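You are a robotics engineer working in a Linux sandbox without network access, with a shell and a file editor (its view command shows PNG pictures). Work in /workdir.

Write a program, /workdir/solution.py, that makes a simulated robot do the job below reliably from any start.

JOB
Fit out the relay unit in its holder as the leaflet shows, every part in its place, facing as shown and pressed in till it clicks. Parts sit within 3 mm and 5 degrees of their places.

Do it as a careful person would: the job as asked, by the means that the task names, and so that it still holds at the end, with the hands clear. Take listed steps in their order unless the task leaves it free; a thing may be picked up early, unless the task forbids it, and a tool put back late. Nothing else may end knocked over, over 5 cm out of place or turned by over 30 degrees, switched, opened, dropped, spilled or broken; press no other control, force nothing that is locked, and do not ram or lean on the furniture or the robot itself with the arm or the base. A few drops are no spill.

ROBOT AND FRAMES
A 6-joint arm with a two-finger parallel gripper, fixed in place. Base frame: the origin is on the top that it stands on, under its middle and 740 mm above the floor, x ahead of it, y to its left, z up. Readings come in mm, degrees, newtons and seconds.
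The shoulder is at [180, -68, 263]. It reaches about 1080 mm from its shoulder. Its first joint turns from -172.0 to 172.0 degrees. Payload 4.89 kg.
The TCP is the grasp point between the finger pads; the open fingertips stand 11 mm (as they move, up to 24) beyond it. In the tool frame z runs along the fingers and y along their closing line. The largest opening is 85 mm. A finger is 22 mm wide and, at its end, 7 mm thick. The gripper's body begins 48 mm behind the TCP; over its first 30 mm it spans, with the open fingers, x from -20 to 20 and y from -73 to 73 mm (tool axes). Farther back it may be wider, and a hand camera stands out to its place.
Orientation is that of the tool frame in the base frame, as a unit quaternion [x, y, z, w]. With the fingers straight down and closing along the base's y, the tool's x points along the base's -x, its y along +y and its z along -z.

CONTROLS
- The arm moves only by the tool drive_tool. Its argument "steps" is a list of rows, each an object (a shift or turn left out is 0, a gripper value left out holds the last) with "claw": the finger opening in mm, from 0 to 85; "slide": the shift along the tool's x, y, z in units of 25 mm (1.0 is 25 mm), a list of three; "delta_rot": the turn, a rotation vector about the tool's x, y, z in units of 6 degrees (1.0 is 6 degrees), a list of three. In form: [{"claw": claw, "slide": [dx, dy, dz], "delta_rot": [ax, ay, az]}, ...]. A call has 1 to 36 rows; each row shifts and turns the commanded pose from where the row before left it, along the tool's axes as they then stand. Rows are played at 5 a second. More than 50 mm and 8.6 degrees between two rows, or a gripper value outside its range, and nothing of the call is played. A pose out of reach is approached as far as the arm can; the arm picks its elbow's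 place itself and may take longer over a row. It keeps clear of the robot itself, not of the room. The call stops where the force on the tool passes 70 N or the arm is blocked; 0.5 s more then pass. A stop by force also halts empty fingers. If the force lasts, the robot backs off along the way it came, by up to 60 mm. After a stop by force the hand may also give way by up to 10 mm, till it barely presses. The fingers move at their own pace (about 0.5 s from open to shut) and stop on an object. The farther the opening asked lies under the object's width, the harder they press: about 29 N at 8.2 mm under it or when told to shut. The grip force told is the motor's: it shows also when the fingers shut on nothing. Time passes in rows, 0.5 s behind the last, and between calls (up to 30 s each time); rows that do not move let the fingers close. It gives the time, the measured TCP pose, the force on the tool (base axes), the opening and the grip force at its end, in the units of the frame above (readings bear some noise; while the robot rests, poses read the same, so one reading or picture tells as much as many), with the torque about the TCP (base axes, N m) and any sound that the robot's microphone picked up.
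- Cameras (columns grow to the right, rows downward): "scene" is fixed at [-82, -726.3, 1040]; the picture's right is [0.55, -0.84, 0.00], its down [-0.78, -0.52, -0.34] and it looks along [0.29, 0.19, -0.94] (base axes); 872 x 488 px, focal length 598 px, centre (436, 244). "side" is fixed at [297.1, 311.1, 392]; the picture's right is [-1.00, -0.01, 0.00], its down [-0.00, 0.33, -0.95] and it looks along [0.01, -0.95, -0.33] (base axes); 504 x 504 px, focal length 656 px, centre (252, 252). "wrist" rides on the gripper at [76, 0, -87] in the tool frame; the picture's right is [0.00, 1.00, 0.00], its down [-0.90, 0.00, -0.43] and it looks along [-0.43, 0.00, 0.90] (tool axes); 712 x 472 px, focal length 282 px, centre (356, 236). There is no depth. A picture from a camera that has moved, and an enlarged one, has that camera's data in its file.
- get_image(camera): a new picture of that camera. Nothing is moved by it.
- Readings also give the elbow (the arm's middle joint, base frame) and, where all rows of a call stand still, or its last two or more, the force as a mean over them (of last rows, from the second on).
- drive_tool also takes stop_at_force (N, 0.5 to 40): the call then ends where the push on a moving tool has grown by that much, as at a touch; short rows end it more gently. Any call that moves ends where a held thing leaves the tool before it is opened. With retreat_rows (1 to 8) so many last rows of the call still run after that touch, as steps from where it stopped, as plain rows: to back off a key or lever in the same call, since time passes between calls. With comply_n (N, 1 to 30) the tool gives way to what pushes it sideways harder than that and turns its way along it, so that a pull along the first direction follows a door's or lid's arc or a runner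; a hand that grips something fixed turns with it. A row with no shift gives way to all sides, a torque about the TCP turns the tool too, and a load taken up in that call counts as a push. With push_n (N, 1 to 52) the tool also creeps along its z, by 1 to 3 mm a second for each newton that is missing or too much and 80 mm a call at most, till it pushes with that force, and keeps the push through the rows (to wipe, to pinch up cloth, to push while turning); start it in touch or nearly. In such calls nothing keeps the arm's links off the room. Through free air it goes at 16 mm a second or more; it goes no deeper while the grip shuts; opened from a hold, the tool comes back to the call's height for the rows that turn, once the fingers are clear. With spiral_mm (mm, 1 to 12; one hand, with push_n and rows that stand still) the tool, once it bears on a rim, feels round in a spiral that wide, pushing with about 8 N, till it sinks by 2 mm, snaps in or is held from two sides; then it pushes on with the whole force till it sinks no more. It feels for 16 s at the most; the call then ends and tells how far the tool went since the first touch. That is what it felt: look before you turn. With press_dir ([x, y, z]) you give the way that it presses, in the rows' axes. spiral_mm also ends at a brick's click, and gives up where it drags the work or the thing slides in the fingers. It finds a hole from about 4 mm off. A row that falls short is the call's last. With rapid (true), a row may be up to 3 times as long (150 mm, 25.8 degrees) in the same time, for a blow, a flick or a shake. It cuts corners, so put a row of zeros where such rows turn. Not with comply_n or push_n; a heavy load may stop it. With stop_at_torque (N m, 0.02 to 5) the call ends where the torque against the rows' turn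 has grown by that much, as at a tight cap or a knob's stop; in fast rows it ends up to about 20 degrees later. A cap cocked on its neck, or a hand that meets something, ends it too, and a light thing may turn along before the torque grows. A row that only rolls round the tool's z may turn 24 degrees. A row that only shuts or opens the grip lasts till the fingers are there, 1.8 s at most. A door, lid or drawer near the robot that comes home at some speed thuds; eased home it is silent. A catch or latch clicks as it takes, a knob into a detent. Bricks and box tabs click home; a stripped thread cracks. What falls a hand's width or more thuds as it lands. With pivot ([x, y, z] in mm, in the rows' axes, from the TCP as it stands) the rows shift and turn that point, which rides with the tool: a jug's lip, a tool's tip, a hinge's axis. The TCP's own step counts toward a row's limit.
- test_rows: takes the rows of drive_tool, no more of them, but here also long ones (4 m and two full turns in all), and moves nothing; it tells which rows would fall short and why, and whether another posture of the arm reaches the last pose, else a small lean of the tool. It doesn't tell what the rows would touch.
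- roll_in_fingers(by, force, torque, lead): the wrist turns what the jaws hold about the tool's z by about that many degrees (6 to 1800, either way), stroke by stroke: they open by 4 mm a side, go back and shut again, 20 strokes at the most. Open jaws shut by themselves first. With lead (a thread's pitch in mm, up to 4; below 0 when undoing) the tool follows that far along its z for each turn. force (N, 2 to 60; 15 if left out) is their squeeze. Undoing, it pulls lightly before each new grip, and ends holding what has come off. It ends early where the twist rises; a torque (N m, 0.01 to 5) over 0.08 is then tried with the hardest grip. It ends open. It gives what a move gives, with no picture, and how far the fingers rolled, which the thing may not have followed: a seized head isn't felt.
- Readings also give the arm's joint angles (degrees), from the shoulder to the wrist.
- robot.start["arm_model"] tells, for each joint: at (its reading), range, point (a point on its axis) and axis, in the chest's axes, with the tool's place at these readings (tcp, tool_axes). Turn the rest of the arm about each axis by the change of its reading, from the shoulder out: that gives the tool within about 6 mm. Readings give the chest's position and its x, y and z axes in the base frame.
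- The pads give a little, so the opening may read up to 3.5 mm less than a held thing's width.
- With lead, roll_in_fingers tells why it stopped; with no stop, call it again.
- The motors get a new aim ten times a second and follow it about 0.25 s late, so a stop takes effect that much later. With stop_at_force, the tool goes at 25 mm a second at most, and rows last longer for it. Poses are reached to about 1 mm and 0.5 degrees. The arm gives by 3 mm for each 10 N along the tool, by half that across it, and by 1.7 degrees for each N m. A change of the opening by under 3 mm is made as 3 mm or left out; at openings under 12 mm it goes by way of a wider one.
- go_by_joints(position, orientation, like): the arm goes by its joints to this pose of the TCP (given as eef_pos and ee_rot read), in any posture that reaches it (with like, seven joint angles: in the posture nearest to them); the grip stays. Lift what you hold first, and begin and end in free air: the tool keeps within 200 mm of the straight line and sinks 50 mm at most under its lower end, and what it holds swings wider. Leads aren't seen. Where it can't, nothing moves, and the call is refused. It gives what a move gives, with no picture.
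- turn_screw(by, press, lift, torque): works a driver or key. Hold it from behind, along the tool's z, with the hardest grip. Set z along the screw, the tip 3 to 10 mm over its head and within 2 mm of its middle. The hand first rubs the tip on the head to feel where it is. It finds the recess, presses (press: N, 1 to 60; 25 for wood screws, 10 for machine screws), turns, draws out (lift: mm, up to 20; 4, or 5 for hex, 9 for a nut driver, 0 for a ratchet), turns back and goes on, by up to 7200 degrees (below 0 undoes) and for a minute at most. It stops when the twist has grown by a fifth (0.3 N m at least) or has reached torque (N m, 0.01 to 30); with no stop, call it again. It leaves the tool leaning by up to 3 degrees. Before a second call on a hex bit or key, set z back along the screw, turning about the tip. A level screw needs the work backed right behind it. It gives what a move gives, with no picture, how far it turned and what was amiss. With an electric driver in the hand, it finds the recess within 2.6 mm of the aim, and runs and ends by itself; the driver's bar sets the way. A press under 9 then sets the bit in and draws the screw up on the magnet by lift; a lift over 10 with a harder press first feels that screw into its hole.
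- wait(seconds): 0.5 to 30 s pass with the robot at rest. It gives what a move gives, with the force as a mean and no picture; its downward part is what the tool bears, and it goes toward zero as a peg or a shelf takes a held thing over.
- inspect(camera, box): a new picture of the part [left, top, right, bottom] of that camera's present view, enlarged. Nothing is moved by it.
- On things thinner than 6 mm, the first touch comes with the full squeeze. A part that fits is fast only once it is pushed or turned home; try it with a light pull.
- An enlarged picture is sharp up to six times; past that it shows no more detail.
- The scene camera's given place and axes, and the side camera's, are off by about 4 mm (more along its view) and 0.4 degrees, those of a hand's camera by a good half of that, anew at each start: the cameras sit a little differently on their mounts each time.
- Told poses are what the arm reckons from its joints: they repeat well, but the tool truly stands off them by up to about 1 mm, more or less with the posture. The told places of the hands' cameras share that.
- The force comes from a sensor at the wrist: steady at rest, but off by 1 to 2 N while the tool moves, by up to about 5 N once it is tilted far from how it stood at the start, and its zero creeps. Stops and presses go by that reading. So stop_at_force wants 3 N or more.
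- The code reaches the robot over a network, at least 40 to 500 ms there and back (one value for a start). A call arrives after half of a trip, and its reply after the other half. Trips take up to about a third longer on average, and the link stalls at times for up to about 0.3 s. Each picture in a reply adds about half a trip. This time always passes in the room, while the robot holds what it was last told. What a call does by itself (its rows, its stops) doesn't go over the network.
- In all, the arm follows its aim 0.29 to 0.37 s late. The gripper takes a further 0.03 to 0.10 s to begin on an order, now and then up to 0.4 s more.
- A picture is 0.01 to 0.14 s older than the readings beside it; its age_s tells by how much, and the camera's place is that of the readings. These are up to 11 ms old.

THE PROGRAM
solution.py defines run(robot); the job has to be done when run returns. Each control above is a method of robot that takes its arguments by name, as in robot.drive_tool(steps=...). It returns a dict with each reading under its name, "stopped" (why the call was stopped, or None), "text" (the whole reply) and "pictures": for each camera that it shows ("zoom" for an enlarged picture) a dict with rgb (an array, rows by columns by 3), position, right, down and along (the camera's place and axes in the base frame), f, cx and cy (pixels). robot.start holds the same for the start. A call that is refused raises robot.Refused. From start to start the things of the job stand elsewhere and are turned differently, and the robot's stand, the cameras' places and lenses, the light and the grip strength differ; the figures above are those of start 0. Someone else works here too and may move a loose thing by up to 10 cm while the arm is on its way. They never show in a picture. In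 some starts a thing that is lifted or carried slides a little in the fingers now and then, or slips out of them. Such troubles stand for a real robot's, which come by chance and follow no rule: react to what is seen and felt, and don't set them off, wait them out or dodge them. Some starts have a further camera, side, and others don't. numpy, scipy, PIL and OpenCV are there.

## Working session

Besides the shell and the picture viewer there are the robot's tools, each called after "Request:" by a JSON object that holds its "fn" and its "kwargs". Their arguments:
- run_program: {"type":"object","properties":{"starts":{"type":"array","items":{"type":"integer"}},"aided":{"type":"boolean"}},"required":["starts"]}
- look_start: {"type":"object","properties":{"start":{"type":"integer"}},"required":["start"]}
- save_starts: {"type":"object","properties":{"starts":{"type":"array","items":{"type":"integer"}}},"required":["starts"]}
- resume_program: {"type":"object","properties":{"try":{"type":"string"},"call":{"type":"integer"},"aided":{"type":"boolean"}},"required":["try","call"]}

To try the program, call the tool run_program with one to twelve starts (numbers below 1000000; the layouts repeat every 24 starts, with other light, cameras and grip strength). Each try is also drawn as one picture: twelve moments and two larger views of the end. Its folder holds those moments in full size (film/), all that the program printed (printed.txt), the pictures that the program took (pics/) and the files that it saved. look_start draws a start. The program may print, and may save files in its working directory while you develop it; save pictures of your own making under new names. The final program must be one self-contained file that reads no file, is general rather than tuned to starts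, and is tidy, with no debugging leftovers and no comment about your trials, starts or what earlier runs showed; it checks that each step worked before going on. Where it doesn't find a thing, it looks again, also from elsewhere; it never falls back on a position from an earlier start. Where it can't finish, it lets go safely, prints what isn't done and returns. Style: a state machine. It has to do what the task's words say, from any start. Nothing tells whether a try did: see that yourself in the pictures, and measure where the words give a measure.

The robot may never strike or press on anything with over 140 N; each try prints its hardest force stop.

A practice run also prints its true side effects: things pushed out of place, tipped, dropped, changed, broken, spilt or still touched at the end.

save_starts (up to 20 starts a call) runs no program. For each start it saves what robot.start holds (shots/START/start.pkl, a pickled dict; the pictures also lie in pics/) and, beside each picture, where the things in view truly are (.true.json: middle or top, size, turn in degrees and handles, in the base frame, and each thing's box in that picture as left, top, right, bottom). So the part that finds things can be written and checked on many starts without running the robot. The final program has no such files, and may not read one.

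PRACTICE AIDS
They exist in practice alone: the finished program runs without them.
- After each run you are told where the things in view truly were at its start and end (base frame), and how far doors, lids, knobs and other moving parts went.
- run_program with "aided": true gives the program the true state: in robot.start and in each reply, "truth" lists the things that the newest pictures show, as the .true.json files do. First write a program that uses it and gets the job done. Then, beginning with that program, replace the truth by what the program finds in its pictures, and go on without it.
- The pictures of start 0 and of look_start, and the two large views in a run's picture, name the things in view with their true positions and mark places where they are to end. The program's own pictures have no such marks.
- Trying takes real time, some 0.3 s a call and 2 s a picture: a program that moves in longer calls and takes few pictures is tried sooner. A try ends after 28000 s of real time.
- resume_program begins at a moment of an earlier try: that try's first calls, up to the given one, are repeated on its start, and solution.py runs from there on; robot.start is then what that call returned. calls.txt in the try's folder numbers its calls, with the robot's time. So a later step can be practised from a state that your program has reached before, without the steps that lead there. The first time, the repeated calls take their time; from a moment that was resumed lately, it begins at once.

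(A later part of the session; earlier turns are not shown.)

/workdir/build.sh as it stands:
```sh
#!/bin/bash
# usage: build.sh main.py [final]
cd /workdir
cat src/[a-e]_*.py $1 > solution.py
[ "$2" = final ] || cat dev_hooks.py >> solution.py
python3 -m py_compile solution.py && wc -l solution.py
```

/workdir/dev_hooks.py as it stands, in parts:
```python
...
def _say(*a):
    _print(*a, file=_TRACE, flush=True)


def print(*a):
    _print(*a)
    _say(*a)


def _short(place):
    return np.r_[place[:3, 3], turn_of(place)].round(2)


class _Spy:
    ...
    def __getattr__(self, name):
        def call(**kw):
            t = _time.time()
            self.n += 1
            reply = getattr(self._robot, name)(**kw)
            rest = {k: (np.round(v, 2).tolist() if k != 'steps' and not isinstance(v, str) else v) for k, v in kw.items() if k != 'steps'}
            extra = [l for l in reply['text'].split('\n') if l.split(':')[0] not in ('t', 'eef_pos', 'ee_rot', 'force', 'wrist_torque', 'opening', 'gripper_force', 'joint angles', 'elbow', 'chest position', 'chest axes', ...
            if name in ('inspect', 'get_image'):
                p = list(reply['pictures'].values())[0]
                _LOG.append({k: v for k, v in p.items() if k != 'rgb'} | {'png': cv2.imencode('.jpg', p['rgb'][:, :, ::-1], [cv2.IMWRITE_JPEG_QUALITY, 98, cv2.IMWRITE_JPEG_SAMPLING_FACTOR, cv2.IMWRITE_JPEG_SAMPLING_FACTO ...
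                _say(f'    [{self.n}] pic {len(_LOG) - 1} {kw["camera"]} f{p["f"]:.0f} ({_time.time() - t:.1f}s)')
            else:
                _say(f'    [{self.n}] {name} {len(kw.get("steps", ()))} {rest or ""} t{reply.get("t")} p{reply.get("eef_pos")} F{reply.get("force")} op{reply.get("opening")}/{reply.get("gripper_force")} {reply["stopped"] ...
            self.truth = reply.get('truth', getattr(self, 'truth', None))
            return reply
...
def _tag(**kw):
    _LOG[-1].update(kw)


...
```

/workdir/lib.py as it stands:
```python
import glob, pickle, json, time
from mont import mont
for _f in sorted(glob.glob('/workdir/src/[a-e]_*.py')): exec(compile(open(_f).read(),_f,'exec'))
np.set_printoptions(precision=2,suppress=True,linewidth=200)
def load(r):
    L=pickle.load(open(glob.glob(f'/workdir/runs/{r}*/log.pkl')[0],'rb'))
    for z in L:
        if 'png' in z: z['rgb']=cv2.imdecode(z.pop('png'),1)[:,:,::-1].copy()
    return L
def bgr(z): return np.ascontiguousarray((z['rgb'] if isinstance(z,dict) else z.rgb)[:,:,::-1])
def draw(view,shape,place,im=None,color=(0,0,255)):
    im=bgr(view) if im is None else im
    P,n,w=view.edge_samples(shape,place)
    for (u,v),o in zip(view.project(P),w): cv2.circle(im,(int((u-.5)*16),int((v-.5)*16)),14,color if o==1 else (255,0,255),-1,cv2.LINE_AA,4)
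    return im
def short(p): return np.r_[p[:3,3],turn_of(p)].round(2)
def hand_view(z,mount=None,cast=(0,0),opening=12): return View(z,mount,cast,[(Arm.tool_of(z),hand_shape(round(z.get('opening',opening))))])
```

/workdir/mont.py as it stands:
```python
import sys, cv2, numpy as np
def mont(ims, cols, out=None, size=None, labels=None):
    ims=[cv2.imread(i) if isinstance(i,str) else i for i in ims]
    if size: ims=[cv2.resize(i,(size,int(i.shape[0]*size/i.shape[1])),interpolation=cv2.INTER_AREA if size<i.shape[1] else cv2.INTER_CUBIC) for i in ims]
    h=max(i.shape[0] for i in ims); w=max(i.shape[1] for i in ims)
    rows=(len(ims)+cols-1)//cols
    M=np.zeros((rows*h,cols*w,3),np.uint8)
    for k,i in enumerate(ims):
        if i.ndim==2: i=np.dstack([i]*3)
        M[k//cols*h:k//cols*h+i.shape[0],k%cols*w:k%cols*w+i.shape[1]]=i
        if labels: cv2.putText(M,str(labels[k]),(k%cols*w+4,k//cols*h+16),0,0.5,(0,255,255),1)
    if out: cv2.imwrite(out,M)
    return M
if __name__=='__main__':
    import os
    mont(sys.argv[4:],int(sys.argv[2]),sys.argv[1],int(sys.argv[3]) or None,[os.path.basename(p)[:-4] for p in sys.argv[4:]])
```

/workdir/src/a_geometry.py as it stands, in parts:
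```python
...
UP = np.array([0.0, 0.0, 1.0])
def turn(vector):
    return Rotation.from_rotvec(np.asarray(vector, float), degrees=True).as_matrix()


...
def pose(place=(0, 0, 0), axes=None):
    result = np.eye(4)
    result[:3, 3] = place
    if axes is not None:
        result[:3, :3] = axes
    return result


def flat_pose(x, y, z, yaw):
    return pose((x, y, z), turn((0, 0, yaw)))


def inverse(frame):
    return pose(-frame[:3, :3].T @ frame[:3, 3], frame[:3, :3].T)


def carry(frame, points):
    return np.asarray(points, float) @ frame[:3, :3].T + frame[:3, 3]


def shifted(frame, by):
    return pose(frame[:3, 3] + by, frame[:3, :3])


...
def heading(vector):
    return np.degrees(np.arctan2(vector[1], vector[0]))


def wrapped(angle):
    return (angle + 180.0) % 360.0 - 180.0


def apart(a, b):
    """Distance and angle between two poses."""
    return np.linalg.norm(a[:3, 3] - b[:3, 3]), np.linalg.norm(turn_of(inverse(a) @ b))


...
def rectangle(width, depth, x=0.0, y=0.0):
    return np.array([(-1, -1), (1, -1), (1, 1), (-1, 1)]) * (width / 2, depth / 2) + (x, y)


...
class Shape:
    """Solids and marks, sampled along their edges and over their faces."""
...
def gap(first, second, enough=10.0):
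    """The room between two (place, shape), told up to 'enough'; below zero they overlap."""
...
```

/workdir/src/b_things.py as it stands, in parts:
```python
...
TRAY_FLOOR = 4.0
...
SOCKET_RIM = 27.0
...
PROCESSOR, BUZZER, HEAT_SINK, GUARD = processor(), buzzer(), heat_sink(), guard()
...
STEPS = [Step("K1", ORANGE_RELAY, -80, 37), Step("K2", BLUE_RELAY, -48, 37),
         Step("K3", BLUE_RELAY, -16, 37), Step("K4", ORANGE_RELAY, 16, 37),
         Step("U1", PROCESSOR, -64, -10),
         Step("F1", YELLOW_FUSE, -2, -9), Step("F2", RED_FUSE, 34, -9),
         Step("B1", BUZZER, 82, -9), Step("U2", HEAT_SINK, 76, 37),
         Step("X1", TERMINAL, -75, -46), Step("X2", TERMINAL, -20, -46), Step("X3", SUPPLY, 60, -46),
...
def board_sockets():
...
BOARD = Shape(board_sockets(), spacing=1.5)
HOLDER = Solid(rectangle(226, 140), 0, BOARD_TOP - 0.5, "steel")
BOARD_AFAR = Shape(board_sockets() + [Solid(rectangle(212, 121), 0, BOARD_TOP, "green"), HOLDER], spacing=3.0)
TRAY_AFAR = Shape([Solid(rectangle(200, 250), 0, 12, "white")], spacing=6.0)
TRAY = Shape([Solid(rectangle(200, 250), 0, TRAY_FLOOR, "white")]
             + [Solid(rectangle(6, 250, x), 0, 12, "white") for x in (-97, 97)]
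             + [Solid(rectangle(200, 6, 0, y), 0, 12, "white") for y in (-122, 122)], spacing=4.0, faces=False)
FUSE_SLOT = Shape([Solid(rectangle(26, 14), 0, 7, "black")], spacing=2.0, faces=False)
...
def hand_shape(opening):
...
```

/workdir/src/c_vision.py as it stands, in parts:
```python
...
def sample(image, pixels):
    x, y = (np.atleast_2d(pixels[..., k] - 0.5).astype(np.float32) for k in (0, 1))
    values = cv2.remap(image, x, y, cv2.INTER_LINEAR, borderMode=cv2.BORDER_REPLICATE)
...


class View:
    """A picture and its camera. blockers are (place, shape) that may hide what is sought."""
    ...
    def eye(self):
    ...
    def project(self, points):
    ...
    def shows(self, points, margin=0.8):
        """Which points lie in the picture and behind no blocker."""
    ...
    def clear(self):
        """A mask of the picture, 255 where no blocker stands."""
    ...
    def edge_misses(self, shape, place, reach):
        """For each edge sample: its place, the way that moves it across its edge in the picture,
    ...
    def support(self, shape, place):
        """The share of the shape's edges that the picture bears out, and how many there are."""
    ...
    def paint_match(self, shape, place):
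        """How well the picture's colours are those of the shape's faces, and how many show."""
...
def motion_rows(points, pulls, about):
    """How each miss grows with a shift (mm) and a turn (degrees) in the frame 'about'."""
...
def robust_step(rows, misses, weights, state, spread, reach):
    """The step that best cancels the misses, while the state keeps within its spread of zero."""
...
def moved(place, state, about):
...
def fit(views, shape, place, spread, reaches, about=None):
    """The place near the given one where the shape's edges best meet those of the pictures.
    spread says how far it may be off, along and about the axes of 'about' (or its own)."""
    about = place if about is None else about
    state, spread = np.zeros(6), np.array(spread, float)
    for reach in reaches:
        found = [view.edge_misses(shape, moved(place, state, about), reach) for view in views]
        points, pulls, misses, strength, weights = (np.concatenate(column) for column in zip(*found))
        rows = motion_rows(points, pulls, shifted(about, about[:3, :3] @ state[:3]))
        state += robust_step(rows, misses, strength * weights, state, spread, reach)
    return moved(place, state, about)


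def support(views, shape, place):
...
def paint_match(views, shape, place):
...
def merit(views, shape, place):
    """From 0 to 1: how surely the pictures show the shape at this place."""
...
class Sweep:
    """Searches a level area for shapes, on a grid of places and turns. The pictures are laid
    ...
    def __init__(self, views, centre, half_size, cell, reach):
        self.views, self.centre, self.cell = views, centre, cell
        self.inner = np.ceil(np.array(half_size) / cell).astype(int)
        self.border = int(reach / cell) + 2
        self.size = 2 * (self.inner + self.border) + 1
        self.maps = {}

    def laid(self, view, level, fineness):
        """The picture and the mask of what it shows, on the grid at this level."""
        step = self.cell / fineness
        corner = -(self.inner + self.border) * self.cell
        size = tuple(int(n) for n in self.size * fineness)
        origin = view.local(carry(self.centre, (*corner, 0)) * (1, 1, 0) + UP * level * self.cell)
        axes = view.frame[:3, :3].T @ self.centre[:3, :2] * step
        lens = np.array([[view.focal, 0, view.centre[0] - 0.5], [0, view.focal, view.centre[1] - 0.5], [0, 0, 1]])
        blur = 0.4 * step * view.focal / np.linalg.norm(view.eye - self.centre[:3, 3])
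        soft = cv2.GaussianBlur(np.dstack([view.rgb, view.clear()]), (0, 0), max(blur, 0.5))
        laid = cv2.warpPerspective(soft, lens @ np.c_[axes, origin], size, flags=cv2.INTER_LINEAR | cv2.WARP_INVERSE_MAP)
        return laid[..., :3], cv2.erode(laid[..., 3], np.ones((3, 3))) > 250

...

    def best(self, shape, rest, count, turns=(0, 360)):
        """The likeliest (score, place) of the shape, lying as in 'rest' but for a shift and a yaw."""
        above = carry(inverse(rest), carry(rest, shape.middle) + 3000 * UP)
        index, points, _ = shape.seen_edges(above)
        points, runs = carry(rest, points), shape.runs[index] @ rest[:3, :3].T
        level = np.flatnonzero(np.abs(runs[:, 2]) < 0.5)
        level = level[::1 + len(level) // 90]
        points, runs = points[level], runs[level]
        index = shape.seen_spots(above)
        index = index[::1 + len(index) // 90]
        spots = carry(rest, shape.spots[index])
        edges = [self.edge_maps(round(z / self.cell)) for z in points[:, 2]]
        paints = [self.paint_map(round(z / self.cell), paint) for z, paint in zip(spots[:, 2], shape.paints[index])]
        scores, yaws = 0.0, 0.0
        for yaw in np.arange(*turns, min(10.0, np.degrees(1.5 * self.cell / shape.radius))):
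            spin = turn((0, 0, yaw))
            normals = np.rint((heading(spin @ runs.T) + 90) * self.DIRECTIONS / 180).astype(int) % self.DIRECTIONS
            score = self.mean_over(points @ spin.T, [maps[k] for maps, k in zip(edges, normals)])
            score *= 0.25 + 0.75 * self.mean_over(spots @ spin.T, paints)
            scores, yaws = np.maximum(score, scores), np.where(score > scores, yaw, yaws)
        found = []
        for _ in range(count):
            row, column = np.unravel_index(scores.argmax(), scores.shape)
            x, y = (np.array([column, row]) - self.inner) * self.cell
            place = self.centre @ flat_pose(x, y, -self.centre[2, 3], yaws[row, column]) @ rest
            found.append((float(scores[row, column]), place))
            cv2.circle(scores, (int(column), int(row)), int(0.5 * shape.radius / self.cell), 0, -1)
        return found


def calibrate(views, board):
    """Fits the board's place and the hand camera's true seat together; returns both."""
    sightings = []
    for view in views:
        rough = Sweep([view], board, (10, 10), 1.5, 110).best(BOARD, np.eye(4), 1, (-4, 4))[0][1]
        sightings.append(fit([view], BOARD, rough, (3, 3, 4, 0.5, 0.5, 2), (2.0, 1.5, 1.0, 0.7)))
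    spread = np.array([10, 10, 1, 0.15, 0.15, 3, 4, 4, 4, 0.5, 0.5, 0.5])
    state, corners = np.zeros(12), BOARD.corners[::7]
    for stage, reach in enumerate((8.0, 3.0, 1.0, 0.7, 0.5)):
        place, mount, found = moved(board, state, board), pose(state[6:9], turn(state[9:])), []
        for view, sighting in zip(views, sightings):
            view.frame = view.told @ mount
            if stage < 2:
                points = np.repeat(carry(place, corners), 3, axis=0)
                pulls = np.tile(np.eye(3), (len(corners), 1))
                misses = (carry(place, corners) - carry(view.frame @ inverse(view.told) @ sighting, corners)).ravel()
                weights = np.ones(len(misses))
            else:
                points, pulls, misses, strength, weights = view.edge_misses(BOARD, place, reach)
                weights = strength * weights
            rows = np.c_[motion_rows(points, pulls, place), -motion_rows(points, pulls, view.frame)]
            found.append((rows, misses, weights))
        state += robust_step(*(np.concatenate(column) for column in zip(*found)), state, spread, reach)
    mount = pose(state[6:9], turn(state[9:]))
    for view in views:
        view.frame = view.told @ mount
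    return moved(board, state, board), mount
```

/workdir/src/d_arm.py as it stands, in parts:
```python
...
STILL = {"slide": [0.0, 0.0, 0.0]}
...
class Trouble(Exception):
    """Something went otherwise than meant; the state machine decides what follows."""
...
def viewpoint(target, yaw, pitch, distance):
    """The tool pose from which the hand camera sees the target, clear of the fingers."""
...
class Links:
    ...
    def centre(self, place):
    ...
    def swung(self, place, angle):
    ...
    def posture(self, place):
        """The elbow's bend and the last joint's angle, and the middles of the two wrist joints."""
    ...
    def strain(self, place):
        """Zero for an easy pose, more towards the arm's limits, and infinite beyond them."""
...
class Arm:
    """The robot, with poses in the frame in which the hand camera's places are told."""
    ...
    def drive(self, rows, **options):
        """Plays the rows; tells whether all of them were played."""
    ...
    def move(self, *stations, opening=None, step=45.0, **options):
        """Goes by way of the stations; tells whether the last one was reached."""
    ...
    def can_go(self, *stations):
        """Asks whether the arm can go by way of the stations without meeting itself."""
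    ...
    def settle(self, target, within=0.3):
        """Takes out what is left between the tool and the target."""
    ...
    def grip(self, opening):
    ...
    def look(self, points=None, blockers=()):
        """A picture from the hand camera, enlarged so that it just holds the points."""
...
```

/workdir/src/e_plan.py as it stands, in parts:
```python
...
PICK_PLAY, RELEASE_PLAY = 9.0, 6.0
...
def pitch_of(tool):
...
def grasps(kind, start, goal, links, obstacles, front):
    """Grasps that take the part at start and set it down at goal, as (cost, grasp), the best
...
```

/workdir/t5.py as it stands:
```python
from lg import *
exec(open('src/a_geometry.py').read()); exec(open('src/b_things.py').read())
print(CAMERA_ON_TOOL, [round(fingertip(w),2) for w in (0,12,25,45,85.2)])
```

```bash
cd /workdir && python3 - <<'EOF'
s=open('src/c_vision.py').read()
i=s.index('def calibrate(')
s=s[:i]+'''def calibrate(views, board):
    """Fits the board's place and the hand camera's true seat together; returns both. Each
    picture also gets a small shift of its own, for the arm's error in that posture."""
    sightings = []
    for view in views:
        rough = Sweep([view], board, (10, 10), 1.5, 110).best(BOARD, np.eye(4), 1, (-4, 4))[0][1]
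        sightings.append(fit([view], BOARD, rough, (3, 3, 4, 0.3, 0.3, 2), (2.0, 1.5, 1.0, 0.7)))
    board = flat_pose(*sightings[0][:2, 3], 0, np.median([wrapped(heading(s[:3, 0]) - heading(board[:3, 0]))
                                                          for s in sightings]) + heading(board[:3, 0]))
    shifts = [carry(board, BOARD.middle) - carry(sighting, BOARD.middle) for sighting in sightings]
    state = np.r_[np.zeros(12), np.ravel(shifts)]
    spread = np.r_[10, 10, 0.7, 0.1, 0.1, 3, 3, 3, 3, 0.2, 0.2, 0.2, np.full(3 * len(views), 0.15)]
    for reach in (1.5, 1.0, 0.7, 0.5):
        place, mount, found = moved(board, state, board), pose(state[6:9], turn(state[9:12])), []
        for k, view in enumerate(views):
            view.frame = shifted(view.told @ mount, state[12 + 3 * k:15 + 3 * k])
            points, pulls, misses, strength, weights = view.edge_misses(BOARD, place, reach)
            own = np.kron(np.eye(len(views))[k], -pulls)
            rows = np.c_[motion_rows(points, pulls, place), -motion_rows(points, pulls, view.frame), own]
            found.append((rows, misses, strength * weights))
        state += robust_step(*(np.concatenate(column) for column in zip(*found)), state, spread, reach)
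    return moved(board, state, board), pose(state[6:9], turn(state[9:12]))


def colour_cast(view, trays):
    """The tint that the camera gives to the trays' plain grey."""
    spots = np.concatenate([carry(tray, TRAY_AFAR.spots[TRAY_AFAR.facing[:, 2] > 0.5]) for tray in trays])
    tints, _ = view.tints(sample(view.rgb, view.project(spots[view.shows(spots)])))
    return view.cast + np.median(tints, axis=0)
'''
open('src/c_vision.py','w').write(s)
EOF
cat > t9.py <<'EOF'
from lib import *
C={}
KINDS=list(dict.fromkeys(s.kind for s in STEPS)); ims=[]
for s in (0,12,20,7,22):
    L=load(f'011_start{s}'); V=[hand_view(z) for z in L if z['tag']=='cal']; t=time.time()
    B,m=calibrate(V,L[1]['board']); print(s,short(B),short(m),round(time.time()-t,1),[round(support([v],BOARD,B),2) for v in V])
    trays=[L[7]['tray'],L[9]['tray']]
    cast=colour_cast(hand_view(L[0],m),trays); print('cast',cast)
    C[s]=B,m,cast
    res={k:[] for k in KINDS}; t=time.time()
    for i in (7,9):
        V=[hand_view(L[i],m,cast)]; sw=Sweep(V,L[i]['tray'],(105,130),2,75); im=bgr(V[0])
        for k in KINDS:
            for sc,p in sw.best(k.shape,pose((0,0,k.stands_at)),4,(0,k.period)):
                q=fit(V,k.shape,p,(2,2,.5,.2,.2,5),(2,1.5,1,.7))
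                res[k].append((round(merit(V,k.shape,q),2),round(sc,2),round(paint_match(V,k.shape,q),2),q))
                if res[k][-1][0]>.5: draw(V[0],k.shape,q,im)
        ims.append(im)
    print(round(time.time()-t,1))
    for k in KINDS:
        n=sum(st.kind is k for st in STEPS); r=sorted(res[k],key=lambda r:-r[0])
        print('  ',k.name,*[f'{a:.2f}/{b:.2f}/{c:.2f} {short(p)[[0,1,5]].round(0)}' for a,b,c,p in r[:n]],'| next',*[f'{a:.2f}/{b:.2f}/{c:.2f}' for a,b,c,p in r[n:n+1]])
pickle.dump(C,open('cal.pkl','wb'))
mont(ims[:9],3,'v/a.png',660)
EOF
python3 t9.py
```

```text
0 [ 272.72 -550.69   -0.13    0.21   -0.04  -90.02] [ 2.11 -0.97 -1.24 -0.09 -0.04  0.09] 2.1 [0.83, 0.83, 0.72, 0.74, 0.85, 0.72]
cast [-0.03  0.  ]
3.4
   orange relay 0.77/0.86/0.95 [ 289. -227. -116.] 0.75/0.62/0.82 [ 193. -288. -104.] | next 0.33/0.43/0.73
   blue relay 0.84/0.81/0.89 [ 223. -203. -119.] 0.78/0.71/0.85 [ 259. -312.  -96.] | next 0.35/0.38/0.32
   processor module 0.74/0.82/0.83 [ 319. -864.  -73.] | next 0.36/0.43/0.62
   yellow fuse 0.82/0.79/0.89 [ 205. -872.  -77.] | next 0.50/0.61/0.69
   red fuse 0.79/0.83/0.93 [ 195. -823.  -77.] | next 0.77/0.73/0.93
   buzzer 0.62/0.76/0.83 [ 369. -852.  -74.] | next 0.23/0.37/0.51
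   heat sink 0.60/0.75/0.88 [ 355. -778.  -66.] | next 0.59/0.87/0.92
   terminal block 0.81/0.76/0.95 [ 247. -792.  -70.] 0.77/0.74/0.97 [ 266. -880.  -85.] | next 0.26/0.38/0.64
   supply block 0.88/0.81/0.94 [ 301. -781.  -87.] | next 0.73/0.63/0.91
   relay guard 0.96/0.70/0.97 [ 347. -295.   72.] | next 0.47/0.31/0.76
12 [548.8  272.86  -0.09   0.04   0.04  -0.16] [ 3.86  0.89  2.18 -0.07 -0.15 -0.08] 1.8 [0.85, 0.86, 0.83, 0.81, 0.8, 0.85]
cast [ 0.02 -0.07]
2.5
   orange relay 0.89/0.88/0.92 [217. 232.   7.] 0.86/0.85/0.92 [320. 183.  19.] | next 0.44/0.48/0.62
   blue relay 0.89/0.82/0.91 [305. 251.  26.] 0.85/0.78/0.87 [232. 164.   3.] | next 0.45/0.45/0.79
   processor module 0.89/0.90/0.93 [893. 281.  17.] | next 0.29/0.38/0.49
   yellow fuse 0.95/0.93/0.93 [901. 167.  12.] | next 0.49/0.69/0.51
   red fuse 0.94/0.94/0.93 [852. 157.  12.] | next 0.56/0.67/0.62
   buzzer 0.71/0.79/0.87 [882. 332.   8.] | next 0.31/0.36/0.48
   heat sink 0.66/0.91/0.84 [799. 314.  23.] | next 0.63/0.76/0.92
   terminal block 0.86/0.83/0.97 [821. 210.  20.] 0.84/0.84/0.92 [909. 228.   6.] | next 0.38/0.39/0.68
   supply block 0.73/0.85/0.95 [809. 264.  -5.] | next 0.59/0.64/0.93
   relay guard 0.90/0.66/0.95 [245. 317.  14.] | next 0.48/0.34/0.74
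20 [ 223.63 -549.31   -0.01    0.09   -0.04  -89.98] [-0.02  0.62 -3.38  0.11 -0.13 -0.08] 1.4 [0.86, 0.87, 0.76, 0.82, 0.84, 0.79]
cast [-0.01 -0.01]
2.5
   orange relay 0.87/0.83/0.91 [ 232. -222.  -88.] 0.86/0.86/0.95 [ 173. -320.  -77.] | next 0.45/0.44/0.61
   blue relay 0.87/0.83/0.88 [ 242. -312.  -69.] 0.83/0.74/0.88 [ 162. -230.  -93.] | next 0.50/0.51/0.80
   processor module 0.83/0.86/0.94 [ 206. -900.  -86.] | next 0.34/0.45/0.54
   yellow fuse 0.87/0.82/0.89 [  94. -881.   89.] | next 0.30/0.62/0.39
   red fuse 0.90/0.82/0.91 [  95. -831.   89.] | next 0.34/0.93/0.51
   buzzer 0.72/0.79/0.95 [ 258. -901.  106.] | next 0.20/0.37/0.51
   heat sink 0.49/0.80/0.91 [ 261. -812.  106.] | next 0.40/0.55/0.80
   terminal block 0.89/0.81/0.99 [ 153. -813.  -84.] 0.85/0.80/0.96 [ 151. -903.  -98.] | next 0.28/0.44/0.69
   supply block 0.85/0.81/0.96 [ 208. -814.  -99.] | next 0.57/0.62/0.91
   relay guard 0.87/0.63/0.94 [ 314. -258.  -81.] | next 0.42/0.31/0.70
7 [ 271.66 -549.8    -0.33    0.07   -0.    -89.92] [-0.3  -2.62 -2.72 -0.01  0.25 -0.09] 1.7 [0.85, 0.86, 0.76, 0.77, 0.85, 0.76]
cast [ 0.02 -0.02]
3.6
   orange relay 0.88/0.88/0.91 [ 267. -225. -104.] 0.68/0.74/0.90 [ 184. -304.  -89.] | next 0.31/0.43/0.82
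   blue relay 0.82/0.81/0.90 [ 197. -214. -110.] 0.69/0.75/0.82 [ 253. -315.  -80.] | next 0.33/0.45/0.79
   processor module 0.78/0.85/0.86 [ 321. -882.  -97.] | next 0.34/0.41/0.42
   yellow fuse 0.90/0.90/0.91 [ 214. -844.   78.] | next 0.54/0.62/0.72
   red fuse 0.93/0.91/0.93 [ 224. -795. -102.] | next 0.56/0.74/0.78
   buzzer 0.81/0.84/0.92 [ 372. -893.   78.] | next 0.23/0.44/0.60
   heat sink 0.73/0.85/0.94 [ 390. -812.   90.] | next 0.58/0.69/0.97
   terminal block 0.88/0.81/0.97 [ 285. -788.  -95.] 0.83/0.79/0.96 [ 266. -876. -109.] | next 0.31/0.37/0.69
   supply block 0.78/0.72/0.93 [ 339. -799. -110.] | next 0.70/0.63/0.91
   relay guard 0.87/0.69/0.94 [ 336. -281.   83.] | next 0.42/0.35/0.71
22 [ 271.19 -550.     -0.06    0.04   -0.06  -89.94] [-0.08 -1.29 -0.22 -0.01 -0.18  0.12] 2.2 [0.86, 0.87, 0.78, 0.8, 0.86, 0.81]
cast [ 0.03 -0.1 ]
2.8
   orange relay 0.84/0.83/0.87 [ 248. -245.  -92.] 0.80/0.82/0.91 [ 182. -339.  -80.] | next 0.31/0.46/0.60
   blue relay 0.79/0.76/0.90 [ 178. -249.  -97.] 0.67/0.79/0.88 [ 252. -336.  -69.] | next 0.31/0.45/0.80
   processor module 0.84/0.83/0.86 [ 325. -889.  -90.] | next 0.31/0.44/0.47
   yellow fuse 0.90/0.84/0.91 [ 214. -864.  -95.] | next 0.55/0.63/0.77
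   red fuse 0.91/0.85/0.91 [ 218. -815.  -94.] | next 0.57/0.67/0.76
   buzzer 0.72/0.78/0.81 [ 377. -894.   87.] | next 0.33/0.38/0.66
   heat sink 0.81/0.89/0.95 [ 385. -814.   97.] | next 0.60/0.67/0.94
   terminal block 0.87/0.82/0.98 [ 278. -800.  -87.] 0.84/0.77/0.96 [ 270. -890. -102.] | next 0.26/0.37/0.64
   supply block 0.77/0.75/0.95 [ 333. -805. -103.] | next 0.67/0.62/0.93
   relay guard 0.86/0.68/0.94 [ 327. -286.  -85.] | next 0.39/0.31/0.70
```

View /workdir/v/a.png

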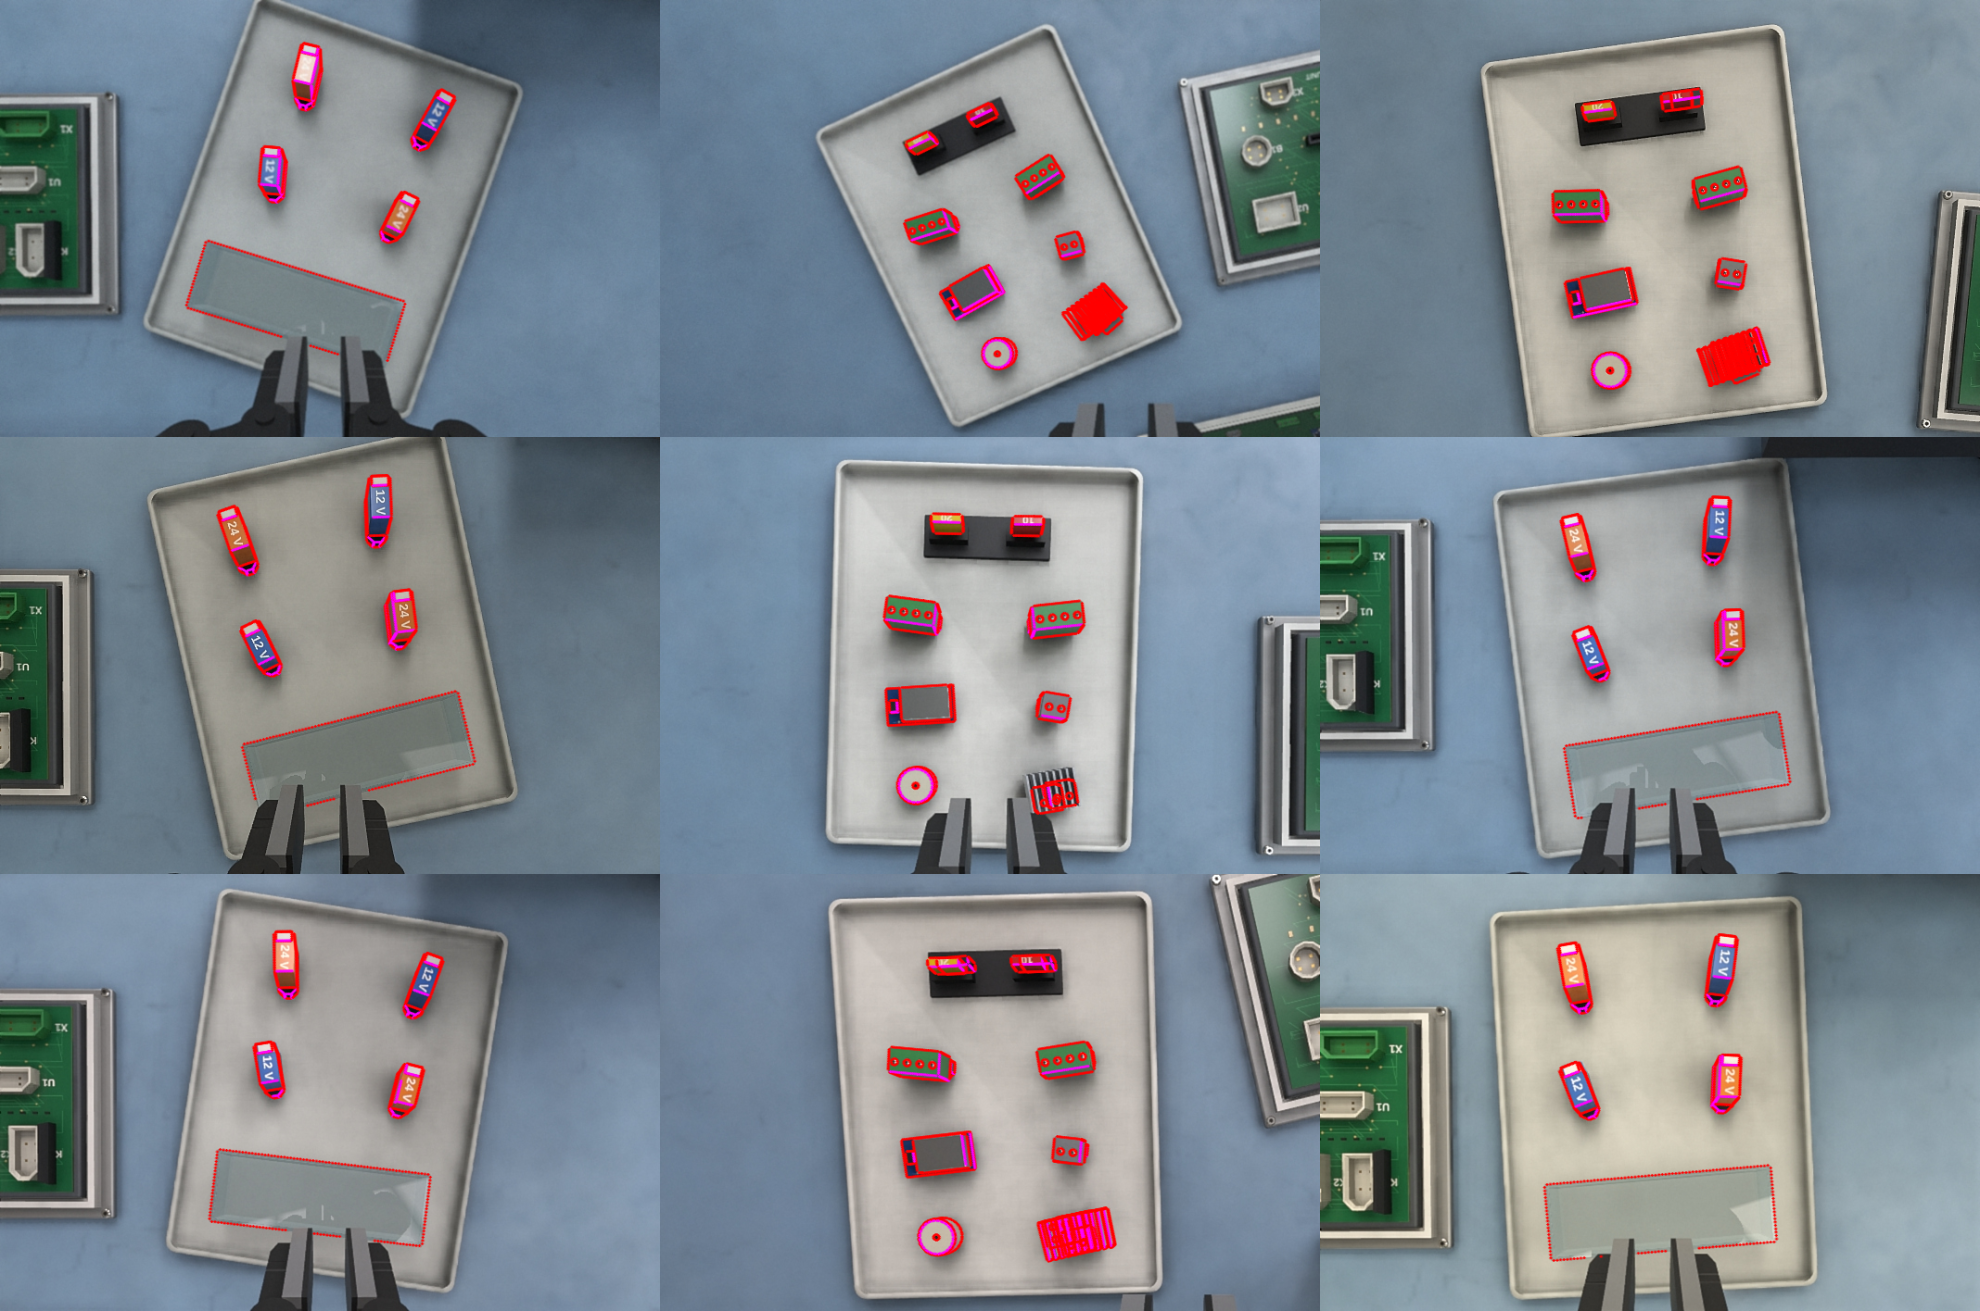

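```bash
cd /workdir && python3 - <<'EOF'
s=open('src/c_vision.py').read()
s=s.replace('''        self.maps = {}

    def laid(self, view, level, fineness):''','''        self.maps, self.soft = {}, {}
        for view, fineness in product(views, (1, 2)):
            blur = 0.4 * cell / fineness * view.focal / np.linalg.norm(view.eye - centre[:3, 3])
            self.soft[view, fineness] = cv2.GaussianBlur(np.dstack([view.rgb, view.clear()]), (0, 0), max(blur, 0.5))

    def laid(self, view, level, fineness):''')
s=s.replace('''        blur = 0.4 * step * view.focal / np.linalg.norm(view.eye - self.centre[:3, 3])
        soft = cv2.GaussianBlur(np.dstack([view.rgb, view.clear()]), (0, 0), max(blur, 0.5))
        laid = cv2.warpPerspective(soft, lens''','''        laid = cv2.warpPerspective(self.soft[view, fineness], lens''')
s=s.replace("def best(self, shape, rest, count, turns=(0, 360)):","def best(self, shape, rest, count, turns=(0, 360), apart_by=None):")
s=s.replace("int(0.5 * shape.radius / self.cell)","int((apart_by or 0.5 * shape.radius) / self.cell)")
s=s.replace('''def calibrate(''','''def pinpoint(views, shape, guess, within, turned_by=10, spins=(0,)):
    """The merit and place of a shape that rests near the guess, or is spun from it by one of spins."""
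    middle = carry(guess, shape.middle) * (1, 1, 0)
    sweep = Sweep(views, pose(middle), (within, within), max(0.8, shape.radius / 50), 1.1 * shape.radius)
    found = []
    for spin in spins:
        for _, rough in sweep.best(shape, shifted(guess, -middle), 3, (spin - turned_by, spin + turned_by), 2.0):
            place = fit(views, shape, rough, (1.5, 1.5, 0.4, 0.3, 0.3, 3), (1.0, 0.7, 0.5), pose(carry(rough, shape.middle)))
            found.append((merit(views, shape, place), place))
    return max(found, key=lambda option: option[0])


def calibrate(''')
open('src/c_vision.py','w').write(s)
s=open('src/b_things.py').read()
s=s.replace("TRAY_AFAR =","BOARD_BODY = Shape(board_sockets() + [HOLDER], spacing=3.0, faces=False)\nTRAY_AFAR =")
open('src/b_things.py','w').write(s)
EOF
cat > x_job.py <<'EOF'


SAFE = 60.0
KINDS = sorted(dict.fromkeys(step.kind for step in STEPS), key=lambda kind: -kind.shape.radius)


class Part:
    def __init__(self, kind, place):
        self.kind, self.place = kind, place

    @property
    def body(self):
        return self.place, self.kind.shape


def grown(place, shape, by):
    corners = carry(place, shape.corners)
    return np.concatenate([corners + by * step for step in np.r_[np.eye(3)[:2], -np.eye(3)[:2]]])


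class Job:
    def __init__(self, robot):
        self.robot, self.arm = robot, Arm(robot)
        self.loose, self.seated, self.held, self.part = [], [], None, None

    def others(self):
        return [part.body for part in self.loose + self.seated if part is not self.part]

    def obstacles(self):
        slots = [(part.place, FUSE_SLOT) for part in self.loose if part.kind.stands_at > TRAY_FLOOR]
        return [(self.board, BOARD_BODY)] + [(tray, TRAY) for tray in self.trays] + slots + self.others()

    def raised(self, tool, level=SAFE):
        lowest = carry(tool, hand_shape(round(self.arm.opening)).corners)[:, 2].min()
        if self.held is not None:
            lowest = min(lowest, carry(tool @ self.held, self.part.kind.shape.corners)[:, 2].min())
        return shifted(tool, UP * max(0.0, level - lowest))

    def travel(self, target, **options):
        return self.arm.move(self.raised(self.arm.place), self.raised(target), target, **options)

    def begin(self):
        arm, robot = self.arm, self.robot
        scene = View(robot.start["pictures"]["scene"])
        score, board = Sweep([scene], pose(arm.links.shoulder * (1, 1, 0)), (950, 950), 6, 140).best(BOARD_AFAR, np.eye(4), 1)[0]
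        yaw = heading(board[:3, 1])
        over = viewpoint(board[:3, 3], yaw, 15, 450)
        swing = arm.links.swing(over[:3, 3]) - arm.links.swing(arm.place[:3, 3])
        high = shifted(arm.place, UP * max(0, 320 - arm.place[2, 3]))
        for share in (0, 0.2, 0.35, 0.5):
            if arm.can_go(arm.links.swung(high, share * swing), over):
                arm.move(arm.links.swung(high, share * swing), over, opening=12)
                break
        view = arm.look(); _tag(tag='over')
        score, board = Sweep([view], board, (80, 80), 3, 140).best(BOARD_AFAR, np.eye(4), 1)[0]
        self.trays = [p for _, p in Sweep([view], board, (450, 250), 6, 170).best(TRAY_AFAR, np.eye(4), 2, (0, 180))]
        arm.cast = colour_cast(view, self.trays)
        yaw = heading(board[:3, 1])
        views = []
        for u, dy, pitch, dist in ((0, 0, 25, 260), (-50, 0, -5, 160), (50, -90, -12, 170), (-40, -90, 20, 170), (0, -150, 20, 200)):
            self.travel(viewpoint(carry(board, (u, 0, 25)), yaw + dy, pitch, dist))
            views.append(arm.look(grown(board, BOARD, 6))); _tag(tag='cal', board=board)
        self.board, arm.mount = calibrate(views, board)
        _say('board', _short(self.board), 'mount', _short(arm.mount), 'cast', arm.cast)
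        for tray in sorted(self.trays, key=lambda t: -np.linalg.norm(t[:2, 3])):
            for pitch in (25, 15, 5, -5):
                to = viewpoint(carry(self.board, carry(inverse(self.board), tray[:3, 3]) + (0, 25, 0)), yaw, pitch, 290)
                if arm.links.strain(to) < 1.5: break
            self.travel(to)
            view = arm.look(carry(tray, TRAY.corners * (1.0, 1.0, 3))); _tag(tag='tray', tray=tray)
            sweep = Sweep([view], tray, (105, 130), 2, 75)
            for kind in KINDS:
                for _, rough in sweep.best(kind.shape, pose((0, 0, kind.stands_at)), 3, (0, kind.period)):
                    if any(gap((rough, kind.shape), p.body) < -3 for p in self.loose) or _ < 0.5:
                        continue
                    m, place = pinpoint([view], kind.shape, rough, 9, 10, (0, 180) if kind.period == 360 else (0,))
                    _say(kind.name, round(_, 2), round(m, 2), _short(place))
                    if m > 0.6:
                        self.loose.append(Part(kind, place))

    def faced(self, kind, place):
        if kind.period == 360:
            return place
        return min((place @ flat_pose(0, 0, 0, a) for a in range(0, 360, kind.period)), key=lambda p: apart(p, self.board)[1])

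    def fit_part(self, step):
        arm = self.arm
        part = self.part = min((p for p in self.loose if p.kind is step.kind), key=lambda p: apart(p.place, self.board)[0])
        shape = part.kind.shape
        part.place = self.faced(part.kind, part.place)
        goal = self.board @ step.seat
        t = _time.time()
        options = grasps(part.kind, part.place, goal, arm.links, self.obstacles(), -self.board[:3, 1])
        _say('==', step.name, part.kind.name, _short(part.place), len(options), 'grasps', round(_time.time() - t, 1), 's')
        for cost, grasp in options[:12]:
            at, to = part.place @ grasp.tool, goal @ grasp.tool
            if arm.can_go(self.raised(arm.place), self.raised(at), at, self.raised(at, 90), self.raised(to, 90), to):
                break
        else:
            raise Trouble('no grasp')
        _say('grasp cost', round(cost, 2), 'pitch', round(pitch_of(at), 1), 'yaw', round(heading(at[:3, 1]) - 90), 'tool', _short(grasp.tool), 'w', grasp.width)
        opening = max(grasp.width + PICK_PLAY, 13)
        self.travel(self.raised(at), opening=opening)
        view = arm.look(grown(*part.body, 14), self.others()); _tag(tag='hover', step=step.name, opening=arm.opening, place=part.place)
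        m, place = pinpoint([view], shape, part.place, 10, 10, (0, 180) if part.kind.period == 360 else (0,))
        place = self.faced(part.kind, place)
        _say('hover', round(m, 2), _short(inverse(part.place) @ place))
        if m < 0.55:
            arm.look(); _tag(tag='lost')
            print(step.name, 'not where it was', m); self.loose.remove(part); return
        part.place = place
        at = part.place @ grasp.tool
        arm.move(self.raised(at), shifted(at, 25 * UP))
        arm.move(at, step=8, stop_at_force=8)
        view = arm.look(grown(*part.body, 6), self.others()); _tag(tag='at', step=step.name, opening=arm.opening, place=part.place)
        place = fit([view], shape, part.place, (1, 1, 0.2, 0.2, 0.2, 2), (1.0, 0.7, 0.5))
        _say('at', round(merit([view], shape, place), 2), _short(inverse(part.place) @ place), 'tool off', _short(inverse(place @ grasp.tool) @ arm.place))
        part.place = place
        held = inverse(arm.place) @ part.place
        arm.grip(0)
        self.held = held
        to = goal @ inverse(held)
        if not self.travel(self.raised(to)):
            print(step.name, 'carry', arm.reply['stopped'], arm.reply['eef_pos'], arm.opening)
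        for level in (None, 5):
            if level:
                arm.move(self.raised(to), self.raised(to, SOCKET_RIM + level + 4 * (step.kind is GUARD)))
            around = carry(goal, np.c_[rectangle(80, 70), np.full(4, 5)])
            view = arm.look(np.r_[grown(arm.place @ self.held, shape, 8), around], self.others())
            _tag(tag='held', step=step.name, opening=arm.opening, held=self.held, board=self.board, mount=arm.mount)
            about = arm.place @ pose((0, 0, 18))
            place = fit([view], shape, arm.place @ self.held, (1.5, 1, 1.5, 1, 3, 2), (1.5, 1.0, 0.7, 0.5), about)
            m = merit([view], shape, place)
            _say('held', round(m, 2), _short(inverse(about) @ place @ inverse(arm.place @ self.held) @ about))
            if m < 0.5:
                arm.look(); _tag(tag='lost')
                print(step.name, 'not seen in hand', m, arm.opening)
                if arm.opening < grasp.width - 4:
                    self.held = None; self.loose.remove(part); return
            self.held = inverse(arm.place) @ place
            if step.kind is not GUARD:
                view.blockers.append((place, shape))
            board = fit([view], BOARD, self.board, (0.7, 0.7, 0.3, 0.05, 0.05, 0.2), (1.2, 0.8, 0.5), goal)
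            _say('board', round(support([view], BOARD, board), 2), _short(inverse(goal) @ board @ step.seat))
            goal = board @ step.seat
            self.board = board
            to = goal @ inverse(self.held)
        def where(text):
            _say(text, _short(inverse(goal) @ arm.place @ self.held), arm.reply['force'], arm.reply['wrist_torque'])
        arm.settle(shifted(to, UP * (arm.place[2, 3] - to[2, 3])))
        where('settled')
        arm.move(shifted(to, -1 * UP), step=1.2, stop_at_force=4)
        where('touch')
        down = (-arm.place[2, :3]).tolist()
        for push in (15, 25, 35):
            arm.drive([STILL] * 5, push_n=push, press_dir=down)
            where('push %d' % push)
            if 'click' in arm.reply['text']:
                break
        else:
            print(step.name, 'no click')
        arm.grip(max(grasp.width + RELEASE_PLAY, 13))
        self.held = None
        arm.move(self.raised(arm.place, 65))
        self.loose.remove(part); self.seated.append(part); part.place = goal
        view = arm.look(np.r_[grown(goal, shape, 10)], self.others()); _tag(tag='seated', step=step.name, opening=arm.opening, place=goal, mount=arm.mount)
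        place = fit([view], shape, goal, (0.4, 0.4, 3, 1, 1, 1), (2, 1.5, 1.0, 0.7, 0.5))
        _say('seated', round(merit([view], shape, place), 2), _short(inverse(goal) @ place))


def run(robot):
    job = Job(robot)
    job.begin()
    for step in STEPS:
        try:
            job.fit_part(step)
        except (Trouble, ValueError) as e:
            print(step.name, repr(e))
EOF
sed -i "s/if l.split(':')\[0\] not in ('t',/if l.split(':')[0] not in ('joints allow a turn about the tool\\\\'s z of', 't',/" dev_hooks.py; ./build.sh x_job.py
```

```text
1197 solution.py
```

Request:
{"fn": "run_program", "kwargs": {"starts": [1], "aided": true}}

```text
start 1: the program ran to its end; ended at 360 s after 187 calls; force stops 0; side effects: none; picture: runs/012_start1/film.png
truly, at the start (base frame, mm): power relay middle [177.0, -361.0, 18.0], turned -66.0 degrees; power relay middle [149.0, -276.0, 18.0], turned -82.0 degrees; power relay middle [243.0, -340.0, 18.0], turned -58.0 degrees; power relay middle [216.0, -254.0, 18.0], turned -77.0 degrees; blade fuse middle [218.0, -845.0, 17.0], turned -90.0 degrees; blade fuse middle [218.0, -895.0, 17.0], turned -90.0 degrees; terminal block middle [276.0, -825.0, 16.0], turned -82.0 degrees; terminal block middle [276.0, -915.0, 16.0], turned -96.0 degrees; supply block middle [331.0, -825.0, 16.0], turned -98.0 degrees; processor module middle [331.0, -910.0, 13.0], turned -85.0 degrees; heat sink middle [383.0, -825.0, 17.0], turned -78.0 degrees; buzzer middle [383.0, -910.0, 14.0], turned -90.0 degrees; relay guard middle [303.0, -274.0, 21.0], turned -70.0 degrees; relay unit middle [273.0, -600.0, 18.0], turned -90.0 degrees; relay kit tray middle [234.0, -296.0, 6.0], turned -72.0 degrees
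truly, at the end (base frame, mm): power relay middle [177.0, -361.0, 18.0], turned -66.0 degrees; power relay middle [310.0, -583.0, 34.0], turned -90.0 degrees; power relay middle [310.0, -551.0, 34.0], turned -90.0 degrees; power relay middle [216.0, -254.0, 18.0], turned -77.0 degrees; blade fuse middle [218.0, -845.0, 17.0], turned -90.0 degrees; blade fuse middle [218.0, -895.0, 17.0], turned -90.0 degrees; terminal block middle [227.0, -524.0, 33.0], turned -89.0 degrees; terminal block middle [227.0, -579.0, 33.0], turned -90.0 degrees; supply block middle [227.0, -659.0, 33.0], turned -90.0 degrees; processor module middle [263.0, -535.0, 32.0], turned -90.0 degrees; heat sink middle [383.0, -825.0, 17.0], turned -78.0 degrees; buzzer middle [264.0, -681.0, 30.0], turned -99.0 degrees; relay guard middle [310.0, -567.0, 36.0], turned -90.0 degrees; relay unit middle [274.0, -599.0, 18.0], turned -90.0 degrees; leaflet middle [533.0, -491.0, 133.0], turned -100.0 degrees; relay kit tray middle [234.0, -296.0, 6.0], turned -72.0 degrees
K1 Trouble('no grasp')
K2 no click
K3 no click
K4 Trouble('no grasp')
U1 no click
F1 Trouble('no grasp')
F2 Trouble('no grasp')
B1 no click
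U2 Trouble('no grasp')
X1 no click
X2 no click
X3 no click
rails not seen in hand 0.3752960719873774 44.9
rails not seen in hand 0.3471573834889493 44.9
rails no click
```

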